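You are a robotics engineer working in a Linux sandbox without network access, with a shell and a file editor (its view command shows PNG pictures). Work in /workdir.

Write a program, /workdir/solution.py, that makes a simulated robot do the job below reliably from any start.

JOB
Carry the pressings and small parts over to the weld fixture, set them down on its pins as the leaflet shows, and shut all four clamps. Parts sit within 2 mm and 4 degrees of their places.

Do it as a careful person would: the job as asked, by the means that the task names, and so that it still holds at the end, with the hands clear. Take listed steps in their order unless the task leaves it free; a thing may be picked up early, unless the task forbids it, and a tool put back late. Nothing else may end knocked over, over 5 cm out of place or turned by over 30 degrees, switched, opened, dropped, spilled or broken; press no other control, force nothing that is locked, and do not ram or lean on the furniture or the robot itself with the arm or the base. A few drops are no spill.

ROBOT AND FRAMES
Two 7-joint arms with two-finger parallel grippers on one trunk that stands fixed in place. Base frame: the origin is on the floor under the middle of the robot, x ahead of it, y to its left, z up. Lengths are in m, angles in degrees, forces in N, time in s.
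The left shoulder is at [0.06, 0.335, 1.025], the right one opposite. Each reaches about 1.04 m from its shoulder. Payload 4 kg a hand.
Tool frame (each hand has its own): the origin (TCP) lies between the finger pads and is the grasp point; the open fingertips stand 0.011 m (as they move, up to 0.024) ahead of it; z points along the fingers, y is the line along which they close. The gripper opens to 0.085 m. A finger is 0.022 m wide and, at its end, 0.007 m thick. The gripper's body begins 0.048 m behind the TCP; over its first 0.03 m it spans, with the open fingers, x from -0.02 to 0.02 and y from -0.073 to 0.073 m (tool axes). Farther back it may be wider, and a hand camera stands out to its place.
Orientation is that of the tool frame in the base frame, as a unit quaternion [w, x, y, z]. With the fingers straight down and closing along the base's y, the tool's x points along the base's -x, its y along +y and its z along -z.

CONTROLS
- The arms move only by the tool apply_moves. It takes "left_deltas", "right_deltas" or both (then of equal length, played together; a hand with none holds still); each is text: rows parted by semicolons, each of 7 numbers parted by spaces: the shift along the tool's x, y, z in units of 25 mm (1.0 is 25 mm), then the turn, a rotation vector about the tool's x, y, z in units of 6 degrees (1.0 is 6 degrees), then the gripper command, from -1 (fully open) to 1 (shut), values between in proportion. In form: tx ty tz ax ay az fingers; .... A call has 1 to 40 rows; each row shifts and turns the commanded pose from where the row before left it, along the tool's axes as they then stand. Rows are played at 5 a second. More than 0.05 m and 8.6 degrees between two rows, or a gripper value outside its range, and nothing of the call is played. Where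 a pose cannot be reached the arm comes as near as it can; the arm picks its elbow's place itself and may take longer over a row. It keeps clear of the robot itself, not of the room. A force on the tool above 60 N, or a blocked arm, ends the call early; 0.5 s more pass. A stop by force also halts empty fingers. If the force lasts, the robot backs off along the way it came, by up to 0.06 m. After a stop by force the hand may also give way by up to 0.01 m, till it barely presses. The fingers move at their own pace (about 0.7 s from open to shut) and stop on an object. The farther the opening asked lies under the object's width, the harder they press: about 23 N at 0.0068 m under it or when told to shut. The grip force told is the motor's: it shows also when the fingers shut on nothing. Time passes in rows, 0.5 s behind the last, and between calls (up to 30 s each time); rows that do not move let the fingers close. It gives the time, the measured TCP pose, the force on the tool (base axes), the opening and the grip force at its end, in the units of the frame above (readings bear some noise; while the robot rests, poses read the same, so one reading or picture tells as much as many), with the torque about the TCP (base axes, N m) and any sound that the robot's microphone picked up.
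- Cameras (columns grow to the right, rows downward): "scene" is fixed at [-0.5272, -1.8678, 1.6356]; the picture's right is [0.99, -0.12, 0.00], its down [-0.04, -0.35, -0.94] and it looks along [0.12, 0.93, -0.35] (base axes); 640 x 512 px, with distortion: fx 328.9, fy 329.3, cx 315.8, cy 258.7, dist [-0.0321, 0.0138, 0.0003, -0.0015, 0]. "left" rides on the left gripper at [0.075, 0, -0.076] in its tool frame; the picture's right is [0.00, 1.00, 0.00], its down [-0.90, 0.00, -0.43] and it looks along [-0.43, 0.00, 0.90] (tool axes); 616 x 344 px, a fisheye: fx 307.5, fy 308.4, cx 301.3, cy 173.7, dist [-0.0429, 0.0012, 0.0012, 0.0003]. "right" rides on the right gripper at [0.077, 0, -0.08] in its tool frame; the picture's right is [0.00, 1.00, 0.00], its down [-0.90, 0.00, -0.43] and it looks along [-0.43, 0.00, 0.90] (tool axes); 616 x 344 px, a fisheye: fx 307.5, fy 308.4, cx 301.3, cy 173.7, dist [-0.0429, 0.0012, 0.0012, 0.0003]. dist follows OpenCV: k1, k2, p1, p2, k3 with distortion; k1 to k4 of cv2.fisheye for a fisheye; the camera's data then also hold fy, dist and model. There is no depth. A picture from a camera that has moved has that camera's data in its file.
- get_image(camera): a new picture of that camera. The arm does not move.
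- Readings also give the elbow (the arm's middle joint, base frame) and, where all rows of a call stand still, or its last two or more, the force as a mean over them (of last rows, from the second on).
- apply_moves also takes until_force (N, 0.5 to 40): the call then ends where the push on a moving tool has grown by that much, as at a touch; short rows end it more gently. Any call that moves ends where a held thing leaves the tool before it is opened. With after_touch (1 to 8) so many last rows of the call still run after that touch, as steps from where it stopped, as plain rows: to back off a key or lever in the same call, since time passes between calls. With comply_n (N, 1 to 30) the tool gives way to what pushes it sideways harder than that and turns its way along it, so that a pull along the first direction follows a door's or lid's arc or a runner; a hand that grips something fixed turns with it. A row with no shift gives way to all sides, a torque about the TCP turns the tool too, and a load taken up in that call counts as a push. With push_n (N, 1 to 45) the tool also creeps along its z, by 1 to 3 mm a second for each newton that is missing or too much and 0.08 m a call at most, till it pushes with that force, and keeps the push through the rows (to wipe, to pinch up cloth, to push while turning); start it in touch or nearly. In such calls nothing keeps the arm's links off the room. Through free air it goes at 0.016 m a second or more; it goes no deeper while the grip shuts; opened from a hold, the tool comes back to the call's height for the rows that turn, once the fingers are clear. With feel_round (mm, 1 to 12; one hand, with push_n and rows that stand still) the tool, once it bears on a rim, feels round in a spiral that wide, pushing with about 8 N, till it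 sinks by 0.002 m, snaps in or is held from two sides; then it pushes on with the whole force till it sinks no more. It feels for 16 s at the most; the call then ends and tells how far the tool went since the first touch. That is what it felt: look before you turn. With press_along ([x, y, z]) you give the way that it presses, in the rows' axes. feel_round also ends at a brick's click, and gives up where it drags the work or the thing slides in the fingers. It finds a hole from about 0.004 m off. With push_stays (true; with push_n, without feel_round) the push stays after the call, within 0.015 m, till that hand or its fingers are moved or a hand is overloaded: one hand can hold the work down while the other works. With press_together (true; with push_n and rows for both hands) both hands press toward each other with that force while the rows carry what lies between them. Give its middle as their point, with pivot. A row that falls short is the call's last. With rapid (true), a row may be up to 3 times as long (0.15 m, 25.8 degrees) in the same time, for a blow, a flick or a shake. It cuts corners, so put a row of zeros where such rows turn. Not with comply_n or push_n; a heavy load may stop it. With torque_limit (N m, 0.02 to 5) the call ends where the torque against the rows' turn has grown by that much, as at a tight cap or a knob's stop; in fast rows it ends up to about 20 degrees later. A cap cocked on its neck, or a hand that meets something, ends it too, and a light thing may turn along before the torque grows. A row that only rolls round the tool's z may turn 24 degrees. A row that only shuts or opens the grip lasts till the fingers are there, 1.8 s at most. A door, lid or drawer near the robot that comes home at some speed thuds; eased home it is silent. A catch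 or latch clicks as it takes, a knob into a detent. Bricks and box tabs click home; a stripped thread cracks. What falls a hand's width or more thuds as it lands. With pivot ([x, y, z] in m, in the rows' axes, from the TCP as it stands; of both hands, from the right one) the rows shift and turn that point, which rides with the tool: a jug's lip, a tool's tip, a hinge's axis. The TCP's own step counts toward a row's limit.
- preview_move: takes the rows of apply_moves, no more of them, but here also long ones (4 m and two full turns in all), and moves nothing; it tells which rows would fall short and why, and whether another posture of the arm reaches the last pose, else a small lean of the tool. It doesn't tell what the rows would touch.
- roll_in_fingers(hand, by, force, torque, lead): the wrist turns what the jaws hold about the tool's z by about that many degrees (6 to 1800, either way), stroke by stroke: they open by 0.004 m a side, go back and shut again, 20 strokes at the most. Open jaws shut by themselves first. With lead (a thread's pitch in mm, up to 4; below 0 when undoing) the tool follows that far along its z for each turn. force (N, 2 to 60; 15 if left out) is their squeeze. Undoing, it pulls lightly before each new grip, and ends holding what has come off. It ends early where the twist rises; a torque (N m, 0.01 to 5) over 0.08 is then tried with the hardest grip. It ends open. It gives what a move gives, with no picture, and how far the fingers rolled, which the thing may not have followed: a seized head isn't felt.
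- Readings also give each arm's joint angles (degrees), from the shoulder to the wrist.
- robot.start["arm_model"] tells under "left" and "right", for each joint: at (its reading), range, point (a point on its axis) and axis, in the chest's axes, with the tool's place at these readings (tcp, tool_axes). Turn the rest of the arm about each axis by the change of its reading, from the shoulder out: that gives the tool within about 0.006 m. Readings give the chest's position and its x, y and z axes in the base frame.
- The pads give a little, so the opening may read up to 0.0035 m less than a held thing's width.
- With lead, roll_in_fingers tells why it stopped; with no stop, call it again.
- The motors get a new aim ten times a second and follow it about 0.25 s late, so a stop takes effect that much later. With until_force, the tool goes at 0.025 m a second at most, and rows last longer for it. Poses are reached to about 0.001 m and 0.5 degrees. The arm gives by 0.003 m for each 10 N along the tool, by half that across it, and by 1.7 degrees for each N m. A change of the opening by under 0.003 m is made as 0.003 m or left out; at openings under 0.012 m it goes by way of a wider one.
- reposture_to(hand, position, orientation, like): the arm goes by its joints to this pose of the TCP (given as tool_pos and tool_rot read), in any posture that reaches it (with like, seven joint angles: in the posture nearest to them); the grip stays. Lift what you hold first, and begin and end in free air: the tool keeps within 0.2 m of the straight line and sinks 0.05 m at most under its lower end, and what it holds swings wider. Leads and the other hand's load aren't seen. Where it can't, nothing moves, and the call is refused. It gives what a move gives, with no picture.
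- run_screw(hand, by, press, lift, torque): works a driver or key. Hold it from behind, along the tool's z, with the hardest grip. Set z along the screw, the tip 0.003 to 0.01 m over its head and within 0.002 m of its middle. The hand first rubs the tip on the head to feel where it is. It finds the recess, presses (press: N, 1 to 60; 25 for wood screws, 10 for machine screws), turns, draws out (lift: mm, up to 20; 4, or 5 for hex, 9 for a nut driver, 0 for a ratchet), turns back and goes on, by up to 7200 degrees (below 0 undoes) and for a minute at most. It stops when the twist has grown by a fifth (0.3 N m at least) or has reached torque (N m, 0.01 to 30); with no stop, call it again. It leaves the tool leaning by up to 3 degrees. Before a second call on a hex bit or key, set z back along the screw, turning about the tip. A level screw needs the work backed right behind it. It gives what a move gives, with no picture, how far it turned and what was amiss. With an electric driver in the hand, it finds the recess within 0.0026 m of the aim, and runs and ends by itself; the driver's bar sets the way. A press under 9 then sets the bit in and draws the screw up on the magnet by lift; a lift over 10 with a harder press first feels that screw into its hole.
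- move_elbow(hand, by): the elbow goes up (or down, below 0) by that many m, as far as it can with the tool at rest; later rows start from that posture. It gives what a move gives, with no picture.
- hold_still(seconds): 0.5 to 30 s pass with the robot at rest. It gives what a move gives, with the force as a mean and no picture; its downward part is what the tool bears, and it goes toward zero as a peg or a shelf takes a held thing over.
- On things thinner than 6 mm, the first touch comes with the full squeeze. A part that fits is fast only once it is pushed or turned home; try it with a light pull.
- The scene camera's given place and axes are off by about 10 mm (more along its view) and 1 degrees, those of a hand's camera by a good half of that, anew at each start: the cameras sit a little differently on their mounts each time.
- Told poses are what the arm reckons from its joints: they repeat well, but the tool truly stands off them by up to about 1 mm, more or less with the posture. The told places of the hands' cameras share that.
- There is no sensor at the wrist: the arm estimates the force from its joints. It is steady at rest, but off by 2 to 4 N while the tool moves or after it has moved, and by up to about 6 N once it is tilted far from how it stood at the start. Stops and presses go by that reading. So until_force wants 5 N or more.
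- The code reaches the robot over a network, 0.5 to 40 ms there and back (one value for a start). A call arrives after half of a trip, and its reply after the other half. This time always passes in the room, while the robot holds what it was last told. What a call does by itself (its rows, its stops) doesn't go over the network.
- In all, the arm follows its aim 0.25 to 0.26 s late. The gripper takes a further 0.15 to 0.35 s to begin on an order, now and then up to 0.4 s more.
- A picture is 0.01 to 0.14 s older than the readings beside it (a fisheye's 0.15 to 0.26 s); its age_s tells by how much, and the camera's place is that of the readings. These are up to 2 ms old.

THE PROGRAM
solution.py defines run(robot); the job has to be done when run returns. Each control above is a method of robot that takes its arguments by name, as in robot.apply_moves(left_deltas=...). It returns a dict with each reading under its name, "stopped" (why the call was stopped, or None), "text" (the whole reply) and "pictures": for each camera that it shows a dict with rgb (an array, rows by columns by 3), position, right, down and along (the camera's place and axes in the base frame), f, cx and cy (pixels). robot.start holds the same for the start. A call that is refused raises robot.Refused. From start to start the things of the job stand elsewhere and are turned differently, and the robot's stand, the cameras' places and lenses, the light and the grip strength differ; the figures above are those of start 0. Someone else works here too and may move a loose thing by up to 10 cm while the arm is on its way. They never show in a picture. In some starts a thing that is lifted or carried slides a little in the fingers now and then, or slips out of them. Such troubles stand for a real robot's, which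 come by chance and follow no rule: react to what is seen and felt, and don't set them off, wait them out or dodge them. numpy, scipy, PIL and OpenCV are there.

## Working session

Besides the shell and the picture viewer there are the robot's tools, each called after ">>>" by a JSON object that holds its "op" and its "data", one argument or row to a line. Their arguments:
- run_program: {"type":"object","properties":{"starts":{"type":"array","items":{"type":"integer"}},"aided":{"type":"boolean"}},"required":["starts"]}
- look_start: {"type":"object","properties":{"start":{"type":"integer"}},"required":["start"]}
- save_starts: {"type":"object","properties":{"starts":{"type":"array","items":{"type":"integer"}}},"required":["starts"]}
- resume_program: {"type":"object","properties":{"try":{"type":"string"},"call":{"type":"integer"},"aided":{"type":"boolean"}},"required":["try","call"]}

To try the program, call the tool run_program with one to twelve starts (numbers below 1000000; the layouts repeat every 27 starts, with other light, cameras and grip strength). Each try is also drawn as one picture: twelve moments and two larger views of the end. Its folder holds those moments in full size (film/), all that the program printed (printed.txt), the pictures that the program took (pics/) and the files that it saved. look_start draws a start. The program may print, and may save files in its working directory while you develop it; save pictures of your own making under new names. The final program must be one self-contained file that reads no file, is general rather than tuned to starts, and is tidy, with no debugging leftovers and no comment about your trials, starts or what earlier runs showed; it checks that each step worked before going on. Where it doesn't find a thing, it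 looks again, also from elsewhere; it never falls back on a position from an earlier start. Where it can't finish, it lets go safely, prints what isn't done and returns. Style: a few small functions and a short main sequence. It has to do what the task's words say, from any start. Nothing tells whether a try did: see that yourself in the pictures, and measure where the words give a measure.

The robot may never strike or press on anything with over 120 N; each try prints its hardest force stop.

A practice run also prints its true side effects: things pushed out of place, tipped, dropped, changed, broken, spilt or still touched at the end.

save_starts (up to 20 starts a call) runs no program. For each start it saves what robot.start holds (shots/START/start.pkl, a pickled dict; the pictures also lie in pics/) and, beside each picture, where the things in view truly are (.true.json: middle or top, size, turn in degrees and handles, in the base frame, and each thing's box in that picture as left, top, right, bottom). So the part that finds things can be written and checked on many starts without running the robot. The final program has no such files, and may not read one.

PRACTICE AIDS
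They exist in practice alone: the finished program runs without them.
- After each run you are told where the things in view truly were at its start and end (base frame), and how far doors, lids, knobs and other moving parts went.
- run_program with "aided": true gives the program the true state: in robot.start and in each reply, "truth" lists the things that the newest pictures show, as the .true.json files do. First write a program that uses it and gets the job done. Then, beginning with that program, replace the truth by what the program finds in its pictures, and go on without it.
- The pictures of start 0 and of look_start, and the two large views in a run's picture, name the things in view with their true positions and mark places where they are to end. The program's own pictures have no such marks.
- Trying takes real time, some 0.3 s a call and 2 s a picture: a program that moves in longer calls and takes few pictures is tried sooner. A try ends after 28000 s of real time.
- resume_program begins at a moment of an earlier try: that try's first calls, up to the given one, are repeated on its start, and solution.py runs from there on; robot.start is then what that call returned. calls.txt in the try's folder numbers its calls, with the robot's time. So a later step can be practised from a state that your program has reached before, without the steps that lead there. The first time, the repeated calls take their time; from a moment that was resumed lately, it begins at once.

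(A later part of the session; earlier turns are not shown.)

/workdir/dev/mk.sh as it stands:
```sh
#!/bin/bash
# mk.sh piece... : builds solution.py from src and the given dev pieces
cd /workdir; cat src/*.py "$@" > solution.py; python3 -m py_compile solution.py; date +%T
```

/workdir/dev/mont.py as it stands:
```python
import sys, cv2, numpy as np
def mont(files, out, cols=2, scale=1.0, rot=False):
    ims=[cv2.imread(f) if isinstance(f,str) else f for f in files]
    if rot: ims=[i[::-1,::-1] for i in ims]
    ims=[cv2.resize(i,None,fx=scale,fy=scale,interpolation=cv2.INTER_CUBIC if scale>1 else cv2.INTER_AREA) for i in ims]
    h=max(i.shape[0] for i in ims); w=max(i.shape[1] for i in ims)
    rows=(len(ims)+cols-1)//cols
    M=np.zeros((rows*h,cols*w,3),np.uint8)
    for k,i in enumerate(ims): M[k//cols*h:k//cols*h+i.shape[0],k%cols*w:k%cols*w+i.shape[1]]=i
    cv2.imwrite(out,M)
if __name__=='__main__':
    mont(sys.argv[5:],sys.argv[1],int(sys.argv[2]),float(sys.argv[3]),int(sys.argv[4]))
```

```bash
cd /workdir && cat src/30_views.py src/40_arms.py
```

```text
# ---------------------------------------------------------------- pictures and edge fitting

class View:
    """A hand camera's picture. mount is that camera's own, shared correction."""

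    def __init__(self, picture, mount, tool, opening):
        self.rgb = picture['rgb']
        self.smooth = cv2.GaussianBlur(self.rgb.astype(np.float32), (0, 0), 0.6)
        self.focal = np.array([picture['f'], picture['fy']])
        self.centre = np.array([picture['cx'], picture['cy']])
        self.dist = np.array(picture['dist'])
        axes = np.array([picture['right'], picture['down'], picture['along']]).T
        self.told = shift(*np.array(picture['position']) * 1000)
        self.told[:3, :3] = Rotation.from_matrix(axes).as_matrix()
        self.mount, self.tool, self.opening = mount, tool, opening
        self.clear = self.mask_of_fingers()

    @property
    def pose(self):
        return self.told @ nudge(self.mount)

    def pixels(self, local):
        off = np.hypot(local[..., 0], local[..., 1]) + 1e-9
        angle = np.arctan2(off, local[..., 2])
        bent = angle * np.polyval(np.r_[self.dist[::-1], 1], angle ** 2)
        return self.centre + self.focal * local[..., :2] * (bent / off)[..., None]

    def project(self, points):
        return self.pixels(put(inv(self.pose), points))

    def mask_of_fingers(self):
        mask = np.zeros(self.rgb.shape[:2], np.uint8)
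        cv2.circle(mask, tuple(self.centre.astype(int)), 295, 1, -1)
        mask[:3] = mask[-3:] = 0
        for solid in fingers(round(self.opening)):
            cv2.fillConvexPoly(mask, cv2.convexHull(self.project(put(self.tool, solid.points)).round().astype(np.int32)), 0)
        return mask

    def shows(self, points, covers=()):
        """Which points lie in the picture, behind neither the fingers nor one of the covers (shape, pose)."""
        index = np.flatnonzero(self.sample(self.project(points)[None], self.clear)[0] if len(points) else [])
        for shape, pose in covers:
            index = index[~shape.hides(put(inv(pose), points[index]), put(inv(pose), self.pose[:3, 3]))]
        return index

    def sample(self, pixels, image=None):
        pixels = pixels.astype(np.float32)
        return cv2.remap(self.smooth if image is None else image, pixels[..., 0], pixels[..., 1],
                         cv2.INTER_LINEAR, borderMode=cv2.BORDER_REPLICATE)


def match_edges(view, shape, pose, reach, covers=()):
    """For each edge point in sight, the colour step across it within reach pixels.

    Gives the points' indices, their normals and matches in the picture, and the matches' weights.
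    """
    index = shape.outline(put(inv(pose), view.pose[:3, 3]))
    index = index[view.shows(put(pose, shape.points[index]), covers)]
    points = shape.points[index]
    if len(points) == 0:
        return index, np.zeros((0, 2)), np.zeros((0, 2)), np.zeros(0)
    pixels = view.project(put(pose, points))
    along = view.project(put(pose, points + .1 * shape.tangents[index])) - pixels
    along /= np.linalg.norm(along, axis=1, keepdims=True) + 1e-12
    across = along[:, ::-1] * (1, -1)
    steps = np.arange(-reach - 1, reach + 1.1, .5)
    line = pixels[:, None] + steps[:, None] * across[:, None]
    profile = sum(view.sample(line + side * along[:, None]) for side in (-1.5, 0, 1.5)) / 3
    slope = np.linalg.norm(profile[:, 2:] - profile[:, :-2], axis=2)
    slope *= np.sqrt(40 / (profile.mean((1, 2))[:, None] + 10))
    before, here, after = slope[:, :-2], slope[:, 1:-1], slope[:, 2:]
    merit = np.sqrt(here) * ((here >= before) & (here > after)) * np.exp(-(steps[2:-2] / reach) ** 2)
    best = np.arange(len(points)), merit.argmax(1)
    bend = np.minimum(before[best] - 2 * here[best] + after[best], -1e-6)
    offset = steps[2:-2][best[1]] + np.clip((before[best] - after[best]) / bend / 4, -.25, .25)
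    weight = np.clip((here[best] - 3) / 8, 0, 1) * (merit[best] > 0)
    return index, across, pixels + offset[:, None] * across, weight


def agreement(tangents, found):
    """The share of edge points found, for the level direction of edges that fares worst."""
    weighted, total = (tangents.T * found) @ tangents, tangents.T @ tangents
    shares = np.linalg.eigvals(np.linalg.solve(total + 15 * np.eye(2), weighted + 15 * found.mean() * np.eye(2)))
    return float(shares.real.min())


def fit(shape, pose, views, slack, covers=(), reaches=(6, 4, 3, 2, 2), about=None, mount_slack=(0,) * 6):
    """Moves a shape onto its edges in the views. slack is how far it may go, as a nudge of the frame about.

    With mount_slack the camera's mount is solved too. Gives the pose and its agreement, nan if it is out of sight.
    """
    mount, about = views[0].mount, pose if about is None else about
    slack, rest = np.r_[slack, mount_slack], inv(about) @ pose
    free, state = np.flatnonzero(slack), np.r_[np.zeros(6), mount]

    def misses(s):
        seen = [put(inv(v.told @ nudge(v.mount + s[6:] - mount)) @ about @ nudge(s[:6]) @ rest, shape.points[m[0]])
                for v, m in zip(views, matches)]
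        return np.concatenate([((v.pixels(p) - m[2]) * m[1]).sum(1) for v, p, m in zip(views, seen, matches)])

    for reach in reaches:
        matches = [match_edges(v, shape, about @ nudge(state[:6]) @ rest, reach, covers) for v in views]
        index, strength = (np.concatenate([m[k] for m in matches]) for k in (0, 3))
        if len(index) < 20:
            return pose, np.nan
        miss = misses(state)
        slopes = np.array([misses(state + .01 * np.eye(12)[k]) - miss for k in free]).T / .01
        step = np.zeros(len(free))
        for _ in range(6):
            weight = strength / (1 + ((miss + slopes @ step) / (.25 * reach)) ** 2)
            normal = slopes.T @ (slopes * weight[:, None]) + np.diag(slack[free] ** -2.)
            step = -np.linalg.solve(normal, slopes.T @ (weight * miss) + state[free] / slack[free] ** 2)
        state[free] += step
        mount[:] = state[6:]
    pose = about @ nudge(state[:6]) @ rest
    return pose, agreement(shape.tangents[index] @ pose[:2, :3].T, strength * (np.abs(misses(state)) < 1.))


def warmth(rgb):
    """Near 1 for red, orange, copper and gold, 0 for grey under any tint."""
    return np.clip(((rgb[..., 0] - rgb[..., 2]) / (rgb[..., 0] + 15.) - .25) * 3, 0, 1)


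def warm_patches(flat):
    return cv2.GaussianBlur(warmth(flat), (0, 0), 1.5)


def edge_directions(flat):
    """A complex number for each cell: its size is the edge's clarity, its angle twice the edge's normal."""
    flat = np.log(flat + 20)
    d = cv2.Sobel(flat, -1, 0, 1) + 1j * cv2.Sobel(flat, -1, 1, 0)
    doubled = (d * d).sum(2)
    d = cv2.GaussianBlur(np.dstack([doubled.real, doubled.imag, (np.abs(d) ** 2).sum(2)]), (0, 0), .7)
    return (d[..., 0] + 1j * d[..., 1]) / (d[..., 2] + .25)


class Ground:
    """A feature of the views, mapped onto level planes about a frame, for a search within a rectangle."""

    def __init__(self, views, feature, frame, half, cell, border):
        self.views, self.feature, self.frame, self.cell, self.fields = views, feature, frame, cell, {}
        self.border = b = int(border / cell)
        self.cells = np.stack(np.meshgrid(*(np.arange(-h - b * cell, h + b * cell + 1, cell) for h in half), indexing='ij'), -1)
        self.grid = self.cells[b:-b, b:-b]

    def field(self, z):
        if z not in self.fields:
            points = put(self.frame, np.dstack([self.cells, np.full(self.cells.shape[:2], z)]))
            total, count = np.zeros(points.shape[:2], np.complex64), np.full(points.shape[:2], .05, np.float32)
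            for view in self.views:
                seen = np.nonzero(view.sample(view.project(points[::8, ::8]), view.clear))
                if len(seen[0]):
                    part = tuple(slice(max(0, 8 * k.min() - 8), 8 * k.max() + 8) for k in seen)
                    pixels, sight = view.project(points[part]), view.pose[:3, 3] - points[part]
                    near = (300 * sight[..., 2] / (sight ** 2).sum(2)) ** 2 * view.sample(pixels, view.clear)
                    total[part] += near * self.feature(view.sample(pixels))
                    count[part] += near
            self.fields[z] = total / count
        return self.fields[z]

    def scores(self, points, marks):
        total, (rows, columns) = np.zeros(self.grid.shape[:2], np.complex64), self.grid.shape[:2]
        for (x, y, z), mark in zip(points, marks):
            i, j = self.border + round(x / self.cell), self.border + round(y / self.cell)
            total += self.field(round(z / 2 / self.cell) * 2 * self.cell)[i:i + rows, j:j + columns] * np.complex64(mark)
        return total.real / len(points)

    def search(self, template, yaws, count, apart):
        """The best (score, level pose) of a template, which gives its points and their marks for a turn."""
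        best, best_yaw = np.full(self.grid.shape[:2], -1.), np.zeros(self.grid.shape[:2])
        for yaw in yaws:
            score = self.scores(*template(turn(z=yaw)))
            best_yaw[score > best], best = yaw, np.maximum(score, best)
        found = []
        for _ in range(count):
            at = np.unravel_index(best.argmax(), best.shape)
            found.append((best[at], self.frame @ shift(*self.grid[at]) @ turn(z=best_yaw[at])))
            best[np.linalg.norm(self.grid - self.grid[at], axis=2) < apart] = -1
        return found


def edge_template(shape, lie):
    index = shape.outline(put(inv(lie), (0, 0, 5000)))
    index = index[np.abs(shape.tangents[index] @ lie[2, :3]) < .5]
    flat = shape.tangents[index] @ lie[:2, :3].T
    rarity = np.cumsum((flat @ np.linalg.inv(flat.T @ flat) * flat).sum(1) ** .7)
    index = index[np.searchsorted(rarity, np.linspace(0, rarity[-1], 90))]

    def template(spin):
        x, y = (spin @ lie)[:2, :3] @ shape.tangents[index].T
        return put(spin @ lie, shape.points[index]), -(x - 1j * y) ** 2
    return template


def paint_template(spin):
    """The fixture's red handles and orange blocks."""
    handles = [put(lever_pose(clamp, LEVER_OPEN), (0, 0, r)) for clamp in CLAMPS for r in (42, 55, 68, 80)]
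    blocks = [(x, s * y, z) for s in SIDES for x, y, z in ((-10, 112, 32), (10, 112, 32), (0, 168, 45), (-79, 108, 30))]
    return put(spin, handles + blocks), np.ones(len(handles + blocks))


# ---------------------------------------------------------------- the arms

WRIST, FOLDED, STRETCHED = 309.5, 275., 729.
CAMERA = shift(76, 0, -78) @ turn(y=-25.5)


def lean(bearing, tilt):
    """A tool's turn: the fingers tilt out from the vertical toward a bearing, the camera on their outer side."""
    return turn(z=bearing) @ turn(y=-tilt) @ turn(x=180)


def strides(a, b, step):
    """How many rows of a length it takes from one pose to another."""
    d = between(a, b)
    return max(np.linalg.norm(d[:3]) / step, np.linalg.norm(d[3:]) / 6)


def path_through(poses, step):
    """The poses on straight lines from the first through the others, without the first."""
    legs = [(a, between(a, b), int(np.ceil(strides(a, b, step) - 1e-3))) for a, b in zip(poses, poses[1:])]
    return [a @ nudge(d * (k + 1) / count) for a, d, count in legs for k in range(count)] or poses[-1:]


class Arm:
    def __init__(self, robot, name, readings):
        self.robot, self.name, self.readings = robot, name, readings
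        self.side = 1 if name == 'left' else -1
        self.shoulder = np.array([60., 335. * self.side, 1025.])
        self.mount, self.asked, self.parked = np.zeros(6), 85., False

    def read(self, what):
        return np.array(self.readings[f'{self.name}_{what}'])

    @property
    def tool(self):
        pose = shift(*self.read('tool_pos') * 1000)
        pose[:3, :3] = Rotation.from_quat(np.roll(self.read('tool_rot'), -1)).as_matrix()
        return pose

    @property
    def opening(self):
        return float(self.read('width')) * 1000

    def stretch(self, pose):
        return np.linalg.norm(put(pose, (0, 0, -WRIST)) - self.shoulder)

    def reaches(self, pose, margin=0.):
        return FOLDED + margin < self.stretch(pose) < STRETCHED - margin

    def twist(self, pose):
        """How far the hand is turned from pointing straight away from the shoulder."""
        return wrap(heading(pose[:3, 1]) + 90 - heading(put(pose, (0, 0, -WRIST)) - self.shoulder))

    def strain(self, pose):
        """A cost that grows toward the limits of the arm's joints."""
        twist = abs(self.twist(pose))
        return (twist / 60) ** 2 + max(0, self.stretch(pose) - 680) / 20 if twist < 125 else np.inf

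    def rows(self, poses, start):
        steps = [between(a, b) / (25, 25, 25, 6, 6, 6) for a, b in zip([start] + poses, poses)]
        text = '; '.join(' '.join(f'{v:.5f}' for v in (*s, 1 - self.asked / 42.5)) for s in steps)
        return {f'{self.name}_deltas': text}

    def play(self, poses, **options):
        """Moves through the poses, a row each. True if the hand came to the last."""
        poses = [self.tool] + poses
        for k in range(1, len(poses), 40):
            self.readings.update(self.robot.apply_moves(**self.rows(poses[k:k + 40], poses[k - 1]), **options))
            miss = between(poses[k:k + 40][-1], self.tool)
            if self.readings['stopped'] or np.linalg.norm(miss[:3]) > 6 or np.linalg.norm(miss[3:]) > 4:
                return False
        return True

    def go(self, *goals, step=30., **options):
        """Moves through the goals on straight lines."""
        return self.play(path_through([self.tool, *goals], step), **options)

    def feel(self, *goals, force=10):
        """Moves slowly, and stops at a touch."""
        return self.go(*goals, step=5., until_force=force)

    def sweep(self, goal):
        """A long move in free air: the wrist goes straight, and the hand turns by way of the front."""
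        ends = [pose @ shift(z=-WRIST) for pose in (self.tool, goal)]
        wrists = [end[:3, 3] - self.shoulder for end in ends]
        turns = [heading(wrist) + self.twist(pose) for wrist, pose in zip(wrists, (self.tool, goal))]
        leans = [turn(z=-angle) @ shift(*-end[:3, 3]) @ end for angle, end in zip(turns, ends)]
        poses = []
        for s in np.linspace(0, 1, 200):
            wrist = wrists[0] + s * (wrists[1] - wrists[0])
            wrist[:2] *= max(1, np.sqrt(max(0, (FOLDED + 60 * np.sin(np.pi * s)) ** 2 - wrist[2] ** 2)) / np.hypot(*wrist[:2]))
            poses.append(shift(*self.shoulder + wrist) @ turn(z=turns[0] + s * (turns[1] - turns[0]))
                         @ leans[0] @ nudge(s * between(*leans)) @ shift(z=WRIST))
        count = np.ceil(199 * max(strides(a, b, 30) for a, b in zip(poses, poses[1:])))
        rows = [poses[round(k)] for k in np.linspace(0, 199, int(count) + 1)[1:-1]] + [goal]
        return self.play(rows) or self.reposture(goal)

    def reposture(self, pose):
        """Goes to a pose by the joints, into the arm's plain posture."""
        plain = [-heading(pose[:3, 3] - self.shoulder), 20, 0, 90, 0, 50, 0]
        try:
            self.readings.update(self.robot.reposture_to(
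                hand=self.name, position=list(pose[:3, 3] / 1000), like=plain,
                orientation=list(np.roll(Rotation.from_matrix(pose[:3, :3]).as_quat(), 1))))
        except self.robot.Refused:
            return False
        return not self.readings['stopped']

    def grip(self, opening):
        self.asked = opening
        self.go(self.tool)

    def park(self):
        """Draws the hand back beside the robot."""
        home = shift(280, 540 * self.side, 1060) @ lean(42 * self.side, 20)
        if self.tool[2, 3] < 1000:
            self.sweep(home)
        self.parked = self.reposture(home)

    def viewpoint(self, target, distance, swing=0., roll=0., least_tilt=25):
        """The nearest and most upright tool pose in reach from which the camera faces a target, or None."""
        for far in (distance, distance + 60, distance + 150):
            for tilt in range(least_tilt, 71, 5):
                pose = lean(heading(target - self.shoulder) + swing, tilt) @ turn(z=roll)
                pose[:3, 3] = target - put(pose @ CAMERA, (0, 0, far))
                if self.reaches(pose, 20) and pose[2, 3] > BENCH + 185:
                    return pose
        return None

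    def look(self):
        self.readings.update(self.robot.hold_still(seconds=.5))
        picture = self.robot.get_image(camera=self.name)['pictures'][self.name]
        return View(picture, self.mount, self.tool, self.opening)
```

```bash
cd /workdir && cat src/50_plans.py src/60_bench.py
```

```text
# ---------------------------------------------------------------- planning

TRAVEL = BENCH + 170
NONE = np.inf, None
Plan = namedtuple('Plan', 'arm grip hold start approach lift goal lower retreat')


def best_of(trial, options):
    """The cheapest of the options (cost, *arguments), as (cost, result); trial gives their further cost and result."""
    best = NONE
    for cost, *arguments in sorted(options, key=lambda option: option[0]):
        if cost > best[0] - .5:
            break
        more, result = trial(*arguments)
        best = (cost + more, result) if cost + more < best[0] else best
    return best


class Room:
    """What stands in a hand's way: things as (shape, pose), the bench, and the leaflet's slope as a frame."""

    def __init__(self, things, slope):
        points = np.vstack([put(pose, shape.skin) for shape, pose in things])
        self.tree, self.slope = cKDTree(points, balanced_tree=False), inv(slope)

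    def gap(self, balls, poses):
        centres = np.array([put(pose, balls[:, :3]) for pose in poses])
        gaps = np.minimum(centres[..., 2] - BENCH, put(self.slope, centres)[..., 2])
        for group in (balls[:, 3] < 12, balls[:, 3] >= 12):
            near = self.tree.query(centres[:, group], distance_upper_bound=balls[group, 3].max(initial=0) + 7)[0]
            gaps[:, group] = np.minimum(gaps[:, group], near)
        return (gaps - balls[:, 3]).min()

    def risk(self, balls, poses):
        gap = self.gap(balls, poses)
        return max(0, 6 - gap) ** 2 / 3 if gap > -1 else np.inf


def hold_of(grip, bearing, tilt):
    """The tool's pose in a part's frame, with the pads' patch of contact centred on the grip."""
    t, depth = np.radians(max(tilt, 1)), (grip.top - grip.low) / 2
    middle = (min(depth / np.tan(t), 22 / np.cos(t) - depth * np.tan(t)) - depth * np.tan(t)) / 2
    corner = shift(grip.x, 0, grip.low) @ turn(z=bearing) @ shift(x=-middle)
    return corner @ lean(0, tilt) @ shift(11, 0, -fingertip(grip.width))


def rolled(arm, tool, pivot, limit, margin=8.):
    """The tool's pose, rolled about a point as little as the arm's reach needs, or None."""
    axis = np.cross(tool[:3, 1], (0, 0, 1))
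    for angle in sorted(np.arange(-int(limit), int(limit) + 1), key=abs):
        pose = shift(*pivot) @ turn(*axis * angle) @ shift(*-pivot) @ tool
        if arm.reaches(pose, margin):
            return pose
    return None


def rise(arm, tool, pivot, offset, roll):
    """The way from a tool pose by an offset, up to a pause (over the pins, if on them) and on to the travel height."""
    height = pivot[2] + offset[2]
    pause = max(height + 15, BENCH + PIN_TIP + 8) if pivot[2] > BENCH + 35 else height + 45
    moves = [shift(*offset) @ shift(z=z - height) for z in (height, pause, TRAVEL)]
    way = [rolled(arm, move @ tool, put(move, pivot), roll * more) for move, more in zip(moves, (1, 1.3, 1.6))]
    return None if any(pose is None for pose in way) else [tool] + way


def way_out(room, arm, tool, pivot, opening, offsets, roll, load=None):
    """The best way up from a tool pose for a hand, and for a load given as points in the tool frame."""
    def trial(offset):
        way = rise(arm, tool, pivot, offset, roll)
        if way is None:
            return NONE
        path = path_through(way, 8)
        risk = room.risk(hand_balls(opening), path)
        if load is not None and risk < np.inf:
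            risk += 2 * room.risk(np.c_[load, np.zeros(len(load))], path)
        return risk, way
    risk = room.risk(hand_balls(opening), [tool])
    more, way = best_of(trial, offsets) if risk < np.inf else NONE
    return max(risk, more), way


def finger_offsets(tool):
    """(cost, offset) of the ways by which open fingers leave a part: up, back along the fingers, or low and back."""
    back = np.cross(tool[:3, 1], (0, 0, 1))
    return [(0, np.zeros(3)), (1, -55 * tool[:3, 2]), (3, 45 * back + (0, 0, 12))]


def load_offsets(tool):
    aside = [(3 + far / 30, put(turn(z=a), (far, 0, 8))) for far in (25, 50, 90) for a in range(0, 360, 45)]
    return finger_offsets(tool) + aside


def stations(arm, kind, poses, hold, drops):
    """(cost, part pose, tool pose, drop) for each like pose of a part that an arm reaches with a hold."""
    for pose in (p @ turn(z=a) for p in poses for a in range(0, 360, kind.period)):
        level = pose @ hold
        if arm.strain(level) < np.inf and level[2, 2] < -.3:
            for drop in drops:
                tool = rolled(arm, shift(z=drop) @ level, pose[:3, 3] + (0, 0, drop), kind.roll)
                if tool is not None:
                    yield arm.strain(tool) + np.linalg.norm(between(tool, level)[3:]) + drop / 2, pose, tool


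def plan_move(room, arms, kind, start, goals):
    """The best way to bring a part from its pose to one of the goals in one grip, as (cost, Plan)."""
    def trial(arm, grip, hold):
        def pick(pose, tool):
            cost, approach = way_out(room, arm, tool, pose[:3, 3], grip.wide, finger_offsets(tool), kind.roll)
            if approach is None:
                return NONE
            load = put(inv(tool) @ pose, kind.shape.points[::2])
            more, lift = way_out(room, arm, tool, pose[:3, 3], grip.width, load_offsets(tool), kind.roll, load)
            return max(cost, more), (pose, approach, lift)

        def place(pose, tool):
            cost, lower = way_out(room, arm, tool, pose[:3, 3], grip.width, finger_offsets(tool)[:1], kind.roll)
            if lower is None:
                return NONE
            more, retreat = way_out(room, arm, tool, pose[:3, 3], grip.wide, finger_offsets(tool), kind.roll)
            return max(cost, more), (pose, lower, retreat)

        picks = list(stations(arm, kind, [start], hold, [0]))
        cost, placed = best_of(place, stations(arm, kind, goals, hold, (0, 3, 6, 9))) if picks else NONE
        more, picked = best_of(pick, picks) if cost < np.inf else NONE
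        return (cost + more, Plan(arm, grip, hold, *picked, *placed)) if picked else NONE

    return best_of(trial, [(abs(tilt - 20) / 10 + 2 * k + arm.parked, arm, grip, hold_of(grip, bearing, tilt))
                           for arm in arms for k, grip in enumerate(kind.grips) for bearing in grip.bearings
                           for tilt in (0, 10, 20, 28, 36, 44, 50) + (57, 64) * (len(kind.seats) > 1)])


def plan_clamp(room, arms, hinge, angle):
    """The best (arm, approach, swing, retreat) to take a lever by its handle's sides and raise it."""
    def trial(arm, facing, first, last):
        swing = [shift(*put(hinge @ turn(y=-a), (0, 0, 70))) @ lean(heading(hinge[:3, 0]) + 90 - 90 * facing, facing * tilt)
                 @ shift(z=12 - fingertip(17)) for a, tilt in np.linspace((angle, first), (0, last), 13)]
        strain = max(arm.strain(pose) if arm.reaches(pose, 8) else np.inf for pose in swing)
        if strain == np.inf:
            return NONE
        (cost, approach), (more, retreat) = (
            way_out(room, arm, pose, put(pose, (0, 0, 25)) - (0, 0, 10), 36, finger_offsets(pose), 0) for pose in (swing[0], swing[-1]))
        return strain + max(cost, more, room.risk(hand_balls(17), swing)), (arm, approach, swing, retreat)

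    return best_of(trial, [((60 - first + last) / 10 + arm.parked, arm, facing, first, last) for arm in arms
                           for facing in SIDES for first in range(-10, 61, 10) for last in range(max(first - 60, -50), first + 1, 10)
                           if min(facing * first, facing * last) >= -10])[1]


# ---------------------------------------------------------------- what stands on the bench

SPOTS = [(-130, 430), (50, 450), (60, 230), (-130, 220), (-130, 0), (-130, -220), (60, -230), (50, -450), (-130, -430)]


class Unfinished(Exception):
    pass


class Part:
    def __init__(self, kind):
        self.kind, self.pose, self.seat, self.last_seen = kind, None, None, None

    def lose(self):
        self.pose, self.last_seen = None, self.pose[:3, 3]


def paint_search(views, frame, half, yaws):
    return Ground(views, warm_patches, frame, half, 3, 270).search(paint_template, yaws, 1, 0)[0]


class Bench:
    """The fixture, its levers and the parts as last seen, and the arms that work on them."""

    def __init__(self, robot):
        readings = dict(robot.start)
        self.all_arms = [Arm(robot, name, readings) for name in ('left', 'right')]
        self.arms, self.fixture = self.all_arms, None
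        self.parts = [Part(kind) for kind in KINDS for _ in kind.seats]
        self.levers = dict.fromkeys(CLAMPS, LEVER_OPEN)

    def things(self, *without):
        """(shape, pose) of all that is known, but for some parts, levers or shapes."""
        things = [(FIXTURE, FIXTURE, self.fixture), (RACKS, RACKS, self.fixture)]
        things += [(clamp, LEVER, self.fixture @ lever_pose(clamp, angle)) for clamp, angle in self.levers.items()]
        things += [(part, part.kind.shape, part.pose) for part in self.parts if part.pose is not None]
        return [(shape, pose) for key, shape, pose in things if key not in without]

    def room(self, without):
        """The leaflet leans back from a line behind the plate, or behind the part that is to be taken."""
        foot = 110.
        if without in self.parts:
            foot = max(foot, put(inv(self.fixture) @ without.pose, without.kind.shape.corners)[:, 0].max() + 10)
        return Room(self.things(without), self.fixture @ shift(x=foot) @ turn(y=-54))

    def use(self, arm):
        """Parks all arms but one, or all for None."""
        for other in self.all_arms:
            if other is arm:
                other.parked = False
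            elif not other.parked:
                other.park()

    def nearest_arm(self, point):
        return min(self.arms, key=lambda arm: np.linalg.norm(point - arm.shoulder))

    def look_at(self, point, distance=290, arm=None, **how):
        """A list of one view of a point, or of none if it is out of reach."""
        arm = arm or self.nearest_arm(point)
        pose = arm.viewpoint(point, distance, **how)
        if pose is None:
            return []
        self.use(arm)
        arm.asked = 85.
        arm.sweep(pose)
        return [arm.look()]

    def calibrate(self, arm, first):
        """Solves the fixture's pose together with the mount of an arm's camera. Gives the views."""
        views = []
        for swings in ((0, -40, 40), (-20, 20), (-55, 55)):
            for swing in swings:
                views += self.look_at(put(self.fixture, (0, 0, 40)), 280, arm, swing=swing, roll=.9 * swing, least_tilt=35)
            arm.mount[:] = 0
            pose = paint_search(views, self.fixture, (60, 60), np.arange(-8, 8.1, 1))[1]
            for seen, reaches in ((views, (14, 12, 10, 8, 6, 5, 4, 3)), (views + [first], (6, 4, 3, 2, 2))):
                pose, agreed = fit(FIXTURE, pose, seen, (8, 8, 0, 0, 0, 2), self.things(FIXTURE), reaches,
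                                   mount_slack=(6, 6, 10, .7, .7, .7))
            if agreed > .45:
                self.fixture = pose
                return views
        raise Unfinished('the fixture was not found')

    def explore(self):
        """Finds the fixture, calibrates the hand cameras on it and looks for the parts."""
        first = {arm: arm.look() for arm in self.arms}
        self.fixture = paint_search(list(first.values()), shift(550, 0, BENCH), (450, 850), np.arange(-90, 91, 2.5))[1]
        self.use(None)
        spots = [put(self.fixture, (x, y, 10)) for x, y in SPOTS]
        self.arms = [arm for arm in self.arms if any(self.nearest_arm(spot) is arm for spot in spots)]
        views = []
        for arm in self.arms[::-1]:
            views += self.calibrate(arm, first[arm])
            views += [view for spot in spots[::-arm.side] if self.nearest_arm(spot) is arm for view in self.look_at(spot)]
        self.search(views, self.parts)

    def refit(self, part, pose, views, slack):
        """A part's pose and agreement from the views that show it best."""
        shape, covers = part.kind.shape, self.things(part)
        points = put(pose, shape.skin[::len(shape.skin) // 150])
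        shown = [view.shows(points, covers) for view in views]
        worth = np.array([len(k) ** 2 / np.linalg.norm(view.pose[:3, 3] - pose[:3, 3]) ** 3 * (len(k) > len(points) / 5)
                          for view, k in zip(views, shown)])
        if not worth.any():
            return pose, np.nan
        first = worth.argmax()
        best = [k for k in np.argsort(-worth) if views[k].mount is views[first].mount and worth[k] > worth[first] / 4][:3]
        pose, agreed = fit(shape, pose, [views[k] for k in best], slack, covers)
        if len(best) > 1:
            each = [fit(shape, pose, [views[k]], (1, 1, 0, 0, 0, 0), covers, (3, 2))[1] for k in best]
            agreed = np.average(np.nan_to_num(each), weights=worth[best])
        warm = warmth(views[first].sample(views[first].project(points[shown[first]])[None])).mean()
        return pose, agreed - .3 * (part.kind.warm and warm < .12)

    def taken(self, pose, part):
        """Whether a part at a pose would lie in something else."""
        points = put(pose, part.kind.shape.points)
        inside = np.any([shape.holds(put(inv(at), points)) for shape, at in self.things(part)], 0)
        return inside.mean() > .15 or any(
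            np.linalg.norm(put(other.pose, other.kind.shape.points).mean(0) - points.mean(0)) < 14
            for other in self.parts if other.pose is not None and other.seat is None)

    def search(self, views, parts):
        """Looks in the views for those of the parts whose place isn't known."""
        ground = Ground(views, edge_directions, self.fixture @ shift(x=-20), (220, 580), 2, 170)
        for part in (part for part in parts if part.pose is None):
            kind, best = part.kind, (.42, None)
            size = np.ptp(kind.shape.corners, axis=0).max()
            slack = (5, 5, 8, 5, 5, 5) if len(kind.lies) > 1 else (5, 5, 0, 0, 0, 5)
            for lie in kind.lies:
                yaws = np.arange(0, kind.period, min(15, 600 / size))
                for score, guess in ground.search(edge_template(kind.shape, lie), yaws, 3 if size > 100 else 14, 15):
                    if score > best[0] - .2 and not self.taken(guess @ lie, part):
                        for mistaken in (0, 90)[:1 + (kind.shape is BRACKET)]:
                            pose, agreed = self.refit(part, guess @ lie @ turn(z=mistaken), views, slack)
                            best = ((score + agreed) / 2, pose) if (score + agreed) / 2 > best[0] else best
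                if best[0] > .55:
                    break
            part.pose, part.merit = best[1], best[0]

    def seek(self, part):
        """Looks for a part: where it was last, then all over the bench, then from other sides."""
        spots = [put(self.fixture, (x, y, 10)) for x, y in SPOTS]
        rounds = [[(spot, swing) for spot in spots] for swing in (0, 45, -45)]
        if part.last_seen is not None:
            rounds.insert(0, [(np.r_[part.last_seen[:2], BENCH + 10], swing) for swing in (-40, 40)])
        views = []
        for looks in rounds:
            views += [view for spot, swing in looks for view in self.look_at(spot, swing=swing, least_tilt=25 + abs(swing) // 4)]
            self.search(views, [part])
            if part.pose is not None:
                return
        raise Unfinished(f'a {part.kind.name} was not found')

    def fixture_in(self, view):
        """The fixture's pose as one view has it, which is where that hand has to go."""
        pose, agreed = fit(FIXTURE, self.fixture, [view], (2, 2, .3, .1, .1, .3), self.things(FIXTURE), (5, 3, 2, 2))
        return pose if agreed > .3 else self.fixture

    def see_lever(self, clamp, view):
        """Measures a lever's angle by its red handle."""
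        hinge, angles = self.fixture_in(view) @ CLAMPS[clamp], np.arange(-5, LEVER_OPEN + 6, 2.5)
        points = np.array([put(hinge @ turn(y=-a), [(x, 0, z) for x in (-5, 0, 5) for z in range(42, 87, 4)]) for a in angles])
        colours = view.sample(view.project(points))
        red = np.clip(1 - 1.6 * colours[..., 1] / (colours[..., 0] + 5), 0, .3).mean(1)
        guess = hinge @ turn(y=-angles[red.argmax()])
        pose, agreed = fit(LEVER, guess, [view], (.3, .3, .3, 0, 10, 0), self.things(clamp))
        if agreed > .3:
            self.levers[clamp] = -between(hinge, pose)[4]
        return agreed > .3
```

```bash
cd /workdir && cat src/70_job.py dev/dbg.py dev/lib.py
```

```text
# ---------------------------------------------------------------- the job

ATTEMPTS = 6


def offset(kind, pose, goal):
    """How far a part is from a goal: sideways at its ends, in height, and in lean."""
    d = between(goal, pose)
    return np.hypot(*d[:2]) + (len(kind.seats) == 1) * PIN_Y * np.radians(abs(d[5])), d[2], np.hypot(*d[3:5])


def see_in_hand(bench, part, arm, view, held):
    """A carried part's pose in the tool frame, or None if the picture doesn't show it there."""
    rock = 2.5 * (len(part.kind.seats) == 1)
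    grasp, best = arm.tool @ shift(z=15), (.25, None)
    for slip in (shift(), shift(z=-4), shift(z=-8)):
        pose, agreed = fit(part.kind.shape, slip @ arm.tool @ held, [view], (4, 1.5, 4, rock, 5, rock),
                           reaches=(12, 9, 6, 4, 3, 2), about=grasp)
        best = (agreed, pose) if agreed > best[0] else best
        if best[0] > .5:
            break
    if best[1] is None:
        return None
    part.pose = best[1]
    return inv(arm.tool) @ part.pose


def pick_up(bench, part, plan):
    """Takes a part and lifts it to the travel height. Gives its pose in the tool frame, or None."""
    arm, fix, part.pose = plan.arm, shift(), plan.start
    bench.use(arm)
    arm.asked = 85.
    arm.sweep(plan.approach[3])
    for pause in plan.approach[3:1:-1]:
        arm.go(fix @ pause)
        slack = (4, 4, 2, 2, 2, 3) if len(part.kind.lies) > 1 else (4, 4, 0, 0, 0, 5 * (part.kind.period > 15))
        pose, agreed = bench.refit(part, part.pose, [arm.look()], slack)
        if agreed < .22:
            arm.go(plan.approach[3])
            return part.lose()
        part.pose, fix, arm.asked = pose, pose @ inv(plan.start), plan.grip.wide
    approach, lift = ([fix @ pose for pose in way] for way in (plan.approach, plan.lift))
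    if not arm.feel(*approach[2::-1]):
        arm.go(*approach[1:])
        return part.lose()
    arm.grip(0)
    if abs(arm.opening - plan.grip.width) < 6 and arm.feel(*lift[1:3], force=20) and arm.go(lift[3]):
        held = see_in_hand(bench, part, arm, arm.look(), inv(plan.hold))
        if held is not None:
            return held
    return put_back(part, plan, lift, approach)


def put_back(part, plan, lift, approach):
    arm = plan.arm
    if arm.opening > plan.grip.width - 6:
        arm.feel(*[pose for pose in lift[2::-1] if pose[2, 3] < arm.tool[2, 3] + 1])
    arm.grip(plan.grip.wide)
    arm.go(*approach[1:])
    return part.lose()


def set_down(bench, part, plan, held):
    """Brings a held part over its goal, lines it up there, lowers it and lets go."""
    arm, fix = plan.arm, shift()

    def tool_at(k):
        pose = fix @ plan.lower[k] @ inv(plan.hold)
        tool = rolled(arm, pose @ inv(held), pose[:3, 3], part.kind.roll, 0)
        return pose @ inv(held) if tool is None else tool

    arm.sweep(tool_at(3))
    for k in (3, 2, 2):
        arm.go(tool_at(k))
        view = arm.look()
        held = see_in_hand(bench, part, arm, view, held)
        if held is None:
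            raise Unfinished('lost in hand')
        fix = bench.fixture_in(view) @ inv(bench.fixture)
        if k == 2 and np.linalg.norm(between(arm.tool, tool_at(2)) / (1, 1, 1, .7, .7, .7)) < 1.5:
            break
    arm.go(tool_at(2))
    arm.feel(tool_at(0))
    see_in_hand(bench, part, arm, arm.look(), held)
    print('   in hand at seat', offset(part.kind, part.pose, fix @ plan.goal))
    arm.grip(plan.grip.wide)
    move = arm.tool @ inv(plan.retreat[0])
    arm.go(*(move @ pose for pose in plan.retreat[1:3]))
    pose, agreed = bench.refit(part, fix @ plan.goal, [arm.look()], (1, 1, 4, 2, 2, 3))
    print('   seated', offset(part.kind, pose, fix @ plan.goal), agreed)
    arm.go(plan.retreat[3])
    part.pose = plan.goal
    return True


def assemble(bench, kind):
    """Sets the parts of a kind down on their seats."""
    parts = [part for part in bench.parts if part.kind is kind]
    for _ in range(ATTEMPTS * len(parts)):
        loose = [part for part in parts if part.seat is None]
        if not loose:
            return
        for part in loose:
            if part.pose is None:
                bench.seek(part)
        loose.sort(key=lambda part: -put(inv(bench.fixture), part.pose[:3, 3])[1])
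        part, seat = loose[0], min(set(range(len(parts))) - {part.seat for part in parts})
        plan = plan_move(bench.room(part), bench.arms, kind, part.pose, [bench.fixture @ kind.seats[seat]])[1]
        if plan is None:
            raise Unfinished(f'no grip was found for a {kind.name}')
        held = pick_up(bench, part, plan)
        if held is not None and set_down(bench, part, plan, held):
            part.seat = seat
    if any(part.seat is None for part in parts):
        raise Unfinished(f'a {kind.name} could not be set down')


def shut(bench, clamp):
    plan = plan_clamp(bench.room(clamp), bench.arms, bench.fixture @ CLAMPS[clamp], bench.levers[clamp])
    arm, approach, swing, retreat = plan
    bench.use(arm)
    arm.asked = 85.
    arm.sweep(approach[3])
    view = arm.look()
    bench.see_lever(clamp, view)
    print('   lever before', bench.levers[clamp])
    fix = bench.fixture_in(view) @ inv(bench.fixture)
    arm.asked = 36.
    arm.go(fix @ approach[2])
    arm.feel(fix @ approach[1], fix @ approach[0])
    arm.grip(0)
    for pose in swing[1:]:
        arm.feel(fix @ pose, force=30)
    arm.grip(36.)
    arm.go(*(fix @ pose for pose in retreat[1:]))
    arm.grip(85.)
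    bench.see_lever(clamp, arm.look())
    print('   lever after', bench.levers[clamp])


def run(robot):
    bench = Bench(robot)
    try:
        bench.explore()
        for kind in KINDS:
            assemble(bench, kind)
        for clamp in CLAMPS:
            shut(bench, clamp)
    except Unfinished as reason:
        print(f'Not finished: {reason}.')
    bench.use(None)


# ---- development tracing (not part of the final program)
import pickle as _pickle, time as _time, sys as _sys
np.set_printoptions(precision=2, suppress=True, linewidth=200, legacy='1.25')
_T0 = _time.time(); _SHOTS = []; _CLOCK = [0]; _B = []; _LOG = open('trace.txt', 'w')
def _say(*a): print('[%5.1f %4d]' % (_CLOCK[0], _time.time() - _T0), *a, file=_LOG, flush=True)
def _who(n=2):
    f = _sys._getframe(n); out = []
    while f and len(out) < 2:
        if not f.f_code.co_name.startswith(('_', '<')) and f.f_code.co_name not in ('go', 'feel', 'play'): out.append(f.f_code.co_name)
        f = f.f_back
    return '<'.join(out)
def _loc(p):
    if not _B or _B[0].fixture is None: return p[:3, 3].round(1)
    q = inv(_B[0].fixture) @ p; return '%s yaw %.1f tilt %.1f' % (q[:3, 3].round(1), heading(q[:3, 0]), tilt_of(q))
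_init = Bench.__init__
def _binit(self, robot): _init(self, robot); _B[:] = [self]
Bench.__init__ = _binit
def _look(self):
    self.readings.update(self.robot.hold_still(seconds=.5))
    pic = dict(self.robot.get_image(camera=self.name)['pictures'][self.name]); v = View(pic, self.mount, self.tool, self.opening)
    pic['cam'] = self.name; pic['tag'] = _who(); pic['mount'] = self.mount.copy()
    pic['read'] = {k: x for k, x in self.readings.items() if k not in ('pictures', 'text', 'truth', 'arm_model')}
    if _B: pic['state'] = dict(fixture=_B[0].fixture, levers=dict(_B[0].levers), parts=[(p.kind.name, p.pose, p.seat) for p in _B[0].parts])
    pic['rgb'] = cv2.imencode('.png', pic['rgb'])[1]
    v.number = len(_SHOTS); _SHOTS.append(0)
    with open('shots.pkl', 'ab') as f: _pickle.dump(pic, f)
    _say('look #%d' % v.number, self.name, pic['tag']); return v
Arm.look = _look
_play = Arm.play
def _dplay(self, poses, **o):
    ok = _play(self, poses, **o); _CLOCK[0] = self.readings['clock']
    _say('  move', _who(), len(poses), o or '', '' if ok else 'FAIL %s | %s' % (self.readings['stopped'], self.readings['text'][:200].replace('\n', ' ')), 'err', between(poses[-1], self.tool).round(1), 'F', self.read('contact_force'), 'w %.1f' % self.opening, 'q', self.read('joint angles').round().astype(int),
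         'SOUND ' + str(self.readings.get('sound')) if self.readings.get('sound') else '')
    return ok
Arm.play = _dplay
_rep = Arm.reposture
def _drep(self, pose):
    ok = _rep(self, pose); _CLOCK[0] = self.readings['clock']; _say('  reposture', self.name, _who(), ok, self.read('joint angles').round().astype(int)); return ok
Arm.reposture = _drep
_fit = fit; _FITS = open('fits.pkl', 'wb')
_NAMES = {id(globals()[n]): n for n in ('FIXTURE', 'LEVER', 'FLOOR', 'CHANNEL', 'TUBE', 'CROSS', 'BRACKET', 'NUT')}
def fit(shape, pose, views, *a, **k):
    out, q = _fit(shape, pose, views, *a, **k); who = _who()
    if 'search' not in who:
        _say('    fit', _NAMES[id(shape)], who, 'q %.2f' % q, 'moved', between(pose, out).round(1), _loc(out), views[0].mount if 'mount_slack' in k else '')
        _pickle.dump((_NAMES[id(shape)], who, [v.number for v in views], pose, out, q), _FITS); _FITS.flush()
    return out, q
_search = Bench.search
def _dsearch(self, views, parts, *a, **k):
    todo = [p for p in parts if p.pose is None]; _search(self, views, parts, *a, **k)
    for p in todo: _say('found', p.kind.name, None if p.pose is None else _loc(p.pose), round(getattr(p, 'merit', 0), 2))
Bench.search = _dsearch
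_plan = plan_move
def plan_move(room, arms, kind, start, goals, *a, **k):
    c, p = _plan(room, arms, kind, start, goals, *a, **k)
    _say('PLAN', kind.name, _loc(start), 'cost %.1f' % c, *(() if p is None else (p.arm.name, 'w', p.grip.width, 'tilt %.0f' % (180 - tilt_of(p.hold)), 'twist %.0f %.0f' % (p.arm.twist(p.lift[0]), p.arm.twist(p.lower[0])),
         'to', _loc(p.lower[0] @ inv(p.hold)), 'out', (p.approach[1] - p.approach[0])[:3, 3].round(), (p.lift[1] - p.lift[0])[:3, 3].round())))
    return c, p
_print = print
def print(*a, **k):
    if 'file' not in k: _print('>>>', *a, file=_LOG, flush=True)
    _print(*a, **k)
"""loads the src pieces into one namespace, for offline work"""
import glob, pickle, json, sys, os
sys.path.insert(0,'/workdir/dev')
from mont import mont
for f in sorted(glob.glob('/workdir/src/*.py')): exec(compile(open(f).read(), f, 'exec'))
def tool_of(read, h):
    T = shift(*np.array(read[h + '_tool_pos']) * 1000); q = read[h + '_tool_rot']
    T[:3, :3] = Rotation.from_quat([*q[1:], q[0]]).as_matrix(); return T
def unpickle(path):
    out = []
    with open(path, 'rb') as f:
        while True:
            try: x = pickle.load(f)
            except EOFError: return out
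            out += x if isinstance(x, list) else [x]
def load_views(run, mounts=None):
    shots = unpickle(f'/workdir/runs/{run}/shots.pkl'); out = []
    mounts = mounts or {p['cam']: p['mount'] for p in shots}
    for p in shots:
        if p['rgb'].ndim < 3: p['rgb'] = cv2.imdecode(p['rgb'], 1)
        v = View(p, mounts[p['cam']], tool_of(p['read'], p['cam']), p['read'][p['cam'] + '_width'] * 1000)
        v.cam = p['cam']; v.tag = p['tag']; v.read = p['read']; v.state = p.get('state'); v.number = len(out); out.append(v)
    return out
def draw(view, items, sc=2, crop=None, covers=(), size=None):
    im = cv2.resize(np.ascontiguousarray(view.rgb[..., ::-1]), None, fx=sc, fy=sc, interpolation=cv2.INTER_CUBIC)
    for k, (shape, pose) in enumerate(items):
        i = shape.outline(put(inv(pose), view.pose[:3, 3])); P = put(pose, shape.points[i])
        if len(P): P = P[view.shows(P, covers)]
        for u in (view.project(P) + .5) * sc - .5:
            cv2.circle(im, tuple((u * 16).astype(int)), 14, [(0, 255, 0), (255, 0, 255), (255, 255, 0)][k % 3], -1, cv2.LINE_AA, 4)
    if crop is not None:
        u, v = ((view.project(np.array(crop[0], float)) + .5) * sc).astype(int); s = int(crop[1] * sc)
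        u = np.clip(u, 0, im.shape[1]); v = np.clip(v, 0, im.shape[0])
        im = np.pad(im, ((s, s), (s, s), (0, 0)))[v:v + 2 * s, u:u + 2 * s]
    return im

def truth(s):
    th = {}
    for f in glob.glob(f'/workdir/shots/{s % 27}/pics/*.true.json'):
        for t in json.load(open(f))['things']: th[(t['name'], tuple(t['centre']))] = t
    L = {t['name']: np.array(t['pivot']) * 1000 for t in th.values() if 'lever' in t['name']}
    a, b = L['left front clamp lever'], L['right front clamp lever']
    yaw = round((heading(a - b) - 90) / 45) * 45
    F = shift(*((a + b) / 2)[:2], 740) @ turn(z=yaw) @ shift(x=79)
    parts = []
    for t in th.values():
        k = {'black cross member': 'cross member', 'black floor pressing': 'floor pressing', 'coppered weld nut': 'weld nut', 'gold crush tube': 'crush tube', 'silver reinforcement channel': 'channel', 'silver seat bracket': 'seat bracket'}.get(t['name'])
        if k: parts.append((k, shift(*np.array(t['centre']) * 1000) @ turn(z=t['yaw'] + 90) @ shift(x=-6.1 * (k == 'floor pressing'), z=-t['size'][2] * 500)))
    return F, parts
def start_views(s):
    d = pickle.load(open(f'/workdir/shots/{s}/start.pkl', 'rb'))
    return [View(d['pictures'][h], np.zeros(6), tool_of(d, h), 85.) for h in ('left', 'right')]
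import time
np.set_printoptions(precision=2, suppress=True, linewidth=200)
def calibrated(run, s):
    mounts={'left':np.zeros(6),'right':np.zeros(6)}
    V=load_views(run,mounts); FT,parts=truth(s); Fs=[]
    for h in ('left','right'):
        W=[v for v in V if v.cam==h and v.tag=='cal']
        if not W: continue
        F0=Ground(W,warm_patches,FT,(40,40),2,270).search(paint_template,np.arange(-5,5.1,1),1,40)[0][1]
        T,q=fit(FIXTURE,F0,W,[8,8,0,0,0,2],reaches=(14,12,10,8,6,5,4,3,2,2),mount_slack=[6,6,10,.7,.7,.7]); Fs.append(T)
    return V,Fs[0],parts
def ortho(V,F,half=(350,650),cell=1.,z=0,x0=50):
    g=np.stack(np.meshgrid(np.arange(half[0],-half[0],-cell)+x0,np.arange(half[1],-half[1],-cell),indexing='ij'),-1)
    P=put(F,np.dstack([g,np.full(g.shape[:2],z)])); best=np.zeros(g.shape[:2]); im=np.zeros(g.shape[:2]+(3,),np.uint8)
    for v in V:
        px=v.project(P); s=v.pose[:3,3]-P; w=(s[...,2]/(s**2).sum(2))*v.sample(px,v.clear); m=w>best; best[m]=w[m]; im[m]=v.sample(px,v.rgb)[m][:,::-1]
    for x in range(-300,401,100): cv2.putText(im,f'-{x}-',(int(half[1]/cell),int((half[0]+x0-x)/cell)+4),0,.4,(0,0,255))
    for y in range(-600,601,100): cv2.putText(im,f'|{y}',(int((half[1]-y)/cell),int((half[0]+x0-150)/cell)),0,.4,(255,0,0))
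    return im

class FakeRobot:
    start = {}
def bench_at(view):
    b = Bench(FakeRobot); st = view.state; b.fixture = st['fixture']; b.levers = dict(st['levers'])
    for p, (n, pose, seat) in zip(b.parts, st['parts']): p.pose, p.seat = pose, seat
    return b
def show(run, numbers, out='/tmp/m.png', cols=3, sc=1):
    V = load_views(run); fits = unpickle(f'/workdir/runs/{run}/fits.pkl'); ims = []
    for n in numbers:
        last = {}
        for f in fits:
            if f[2][0] == n and (f[0] not in last or not f[5] < last[f[0]][5]): last[f[0]] = f
        im = draw(V[n], [(globals()[f[0]], f[4]) for f in last.values() if f[0] != 'FIXTURE' or len(last) == 1], sc)
        cv2.putText(im, f'{n} {V[n].tag} ' + ' '.join('%s %.2f' % (f[0], f[5]) for f in last.values()), (4, 14), 0, .45, (0, 255, 255)); ims.append(im)
    mont(ims, out, cols)
```

```bash
cd /workdir && dev/mk.sh dev/dbg.py && ls runs
```

```text
03:38:14
002_start1
004_start0
005_start0
006_start0
007_start0
008_start0
008_start11
008_start3
008_start7
009_start11
010_start2
010_start7
mock2
```

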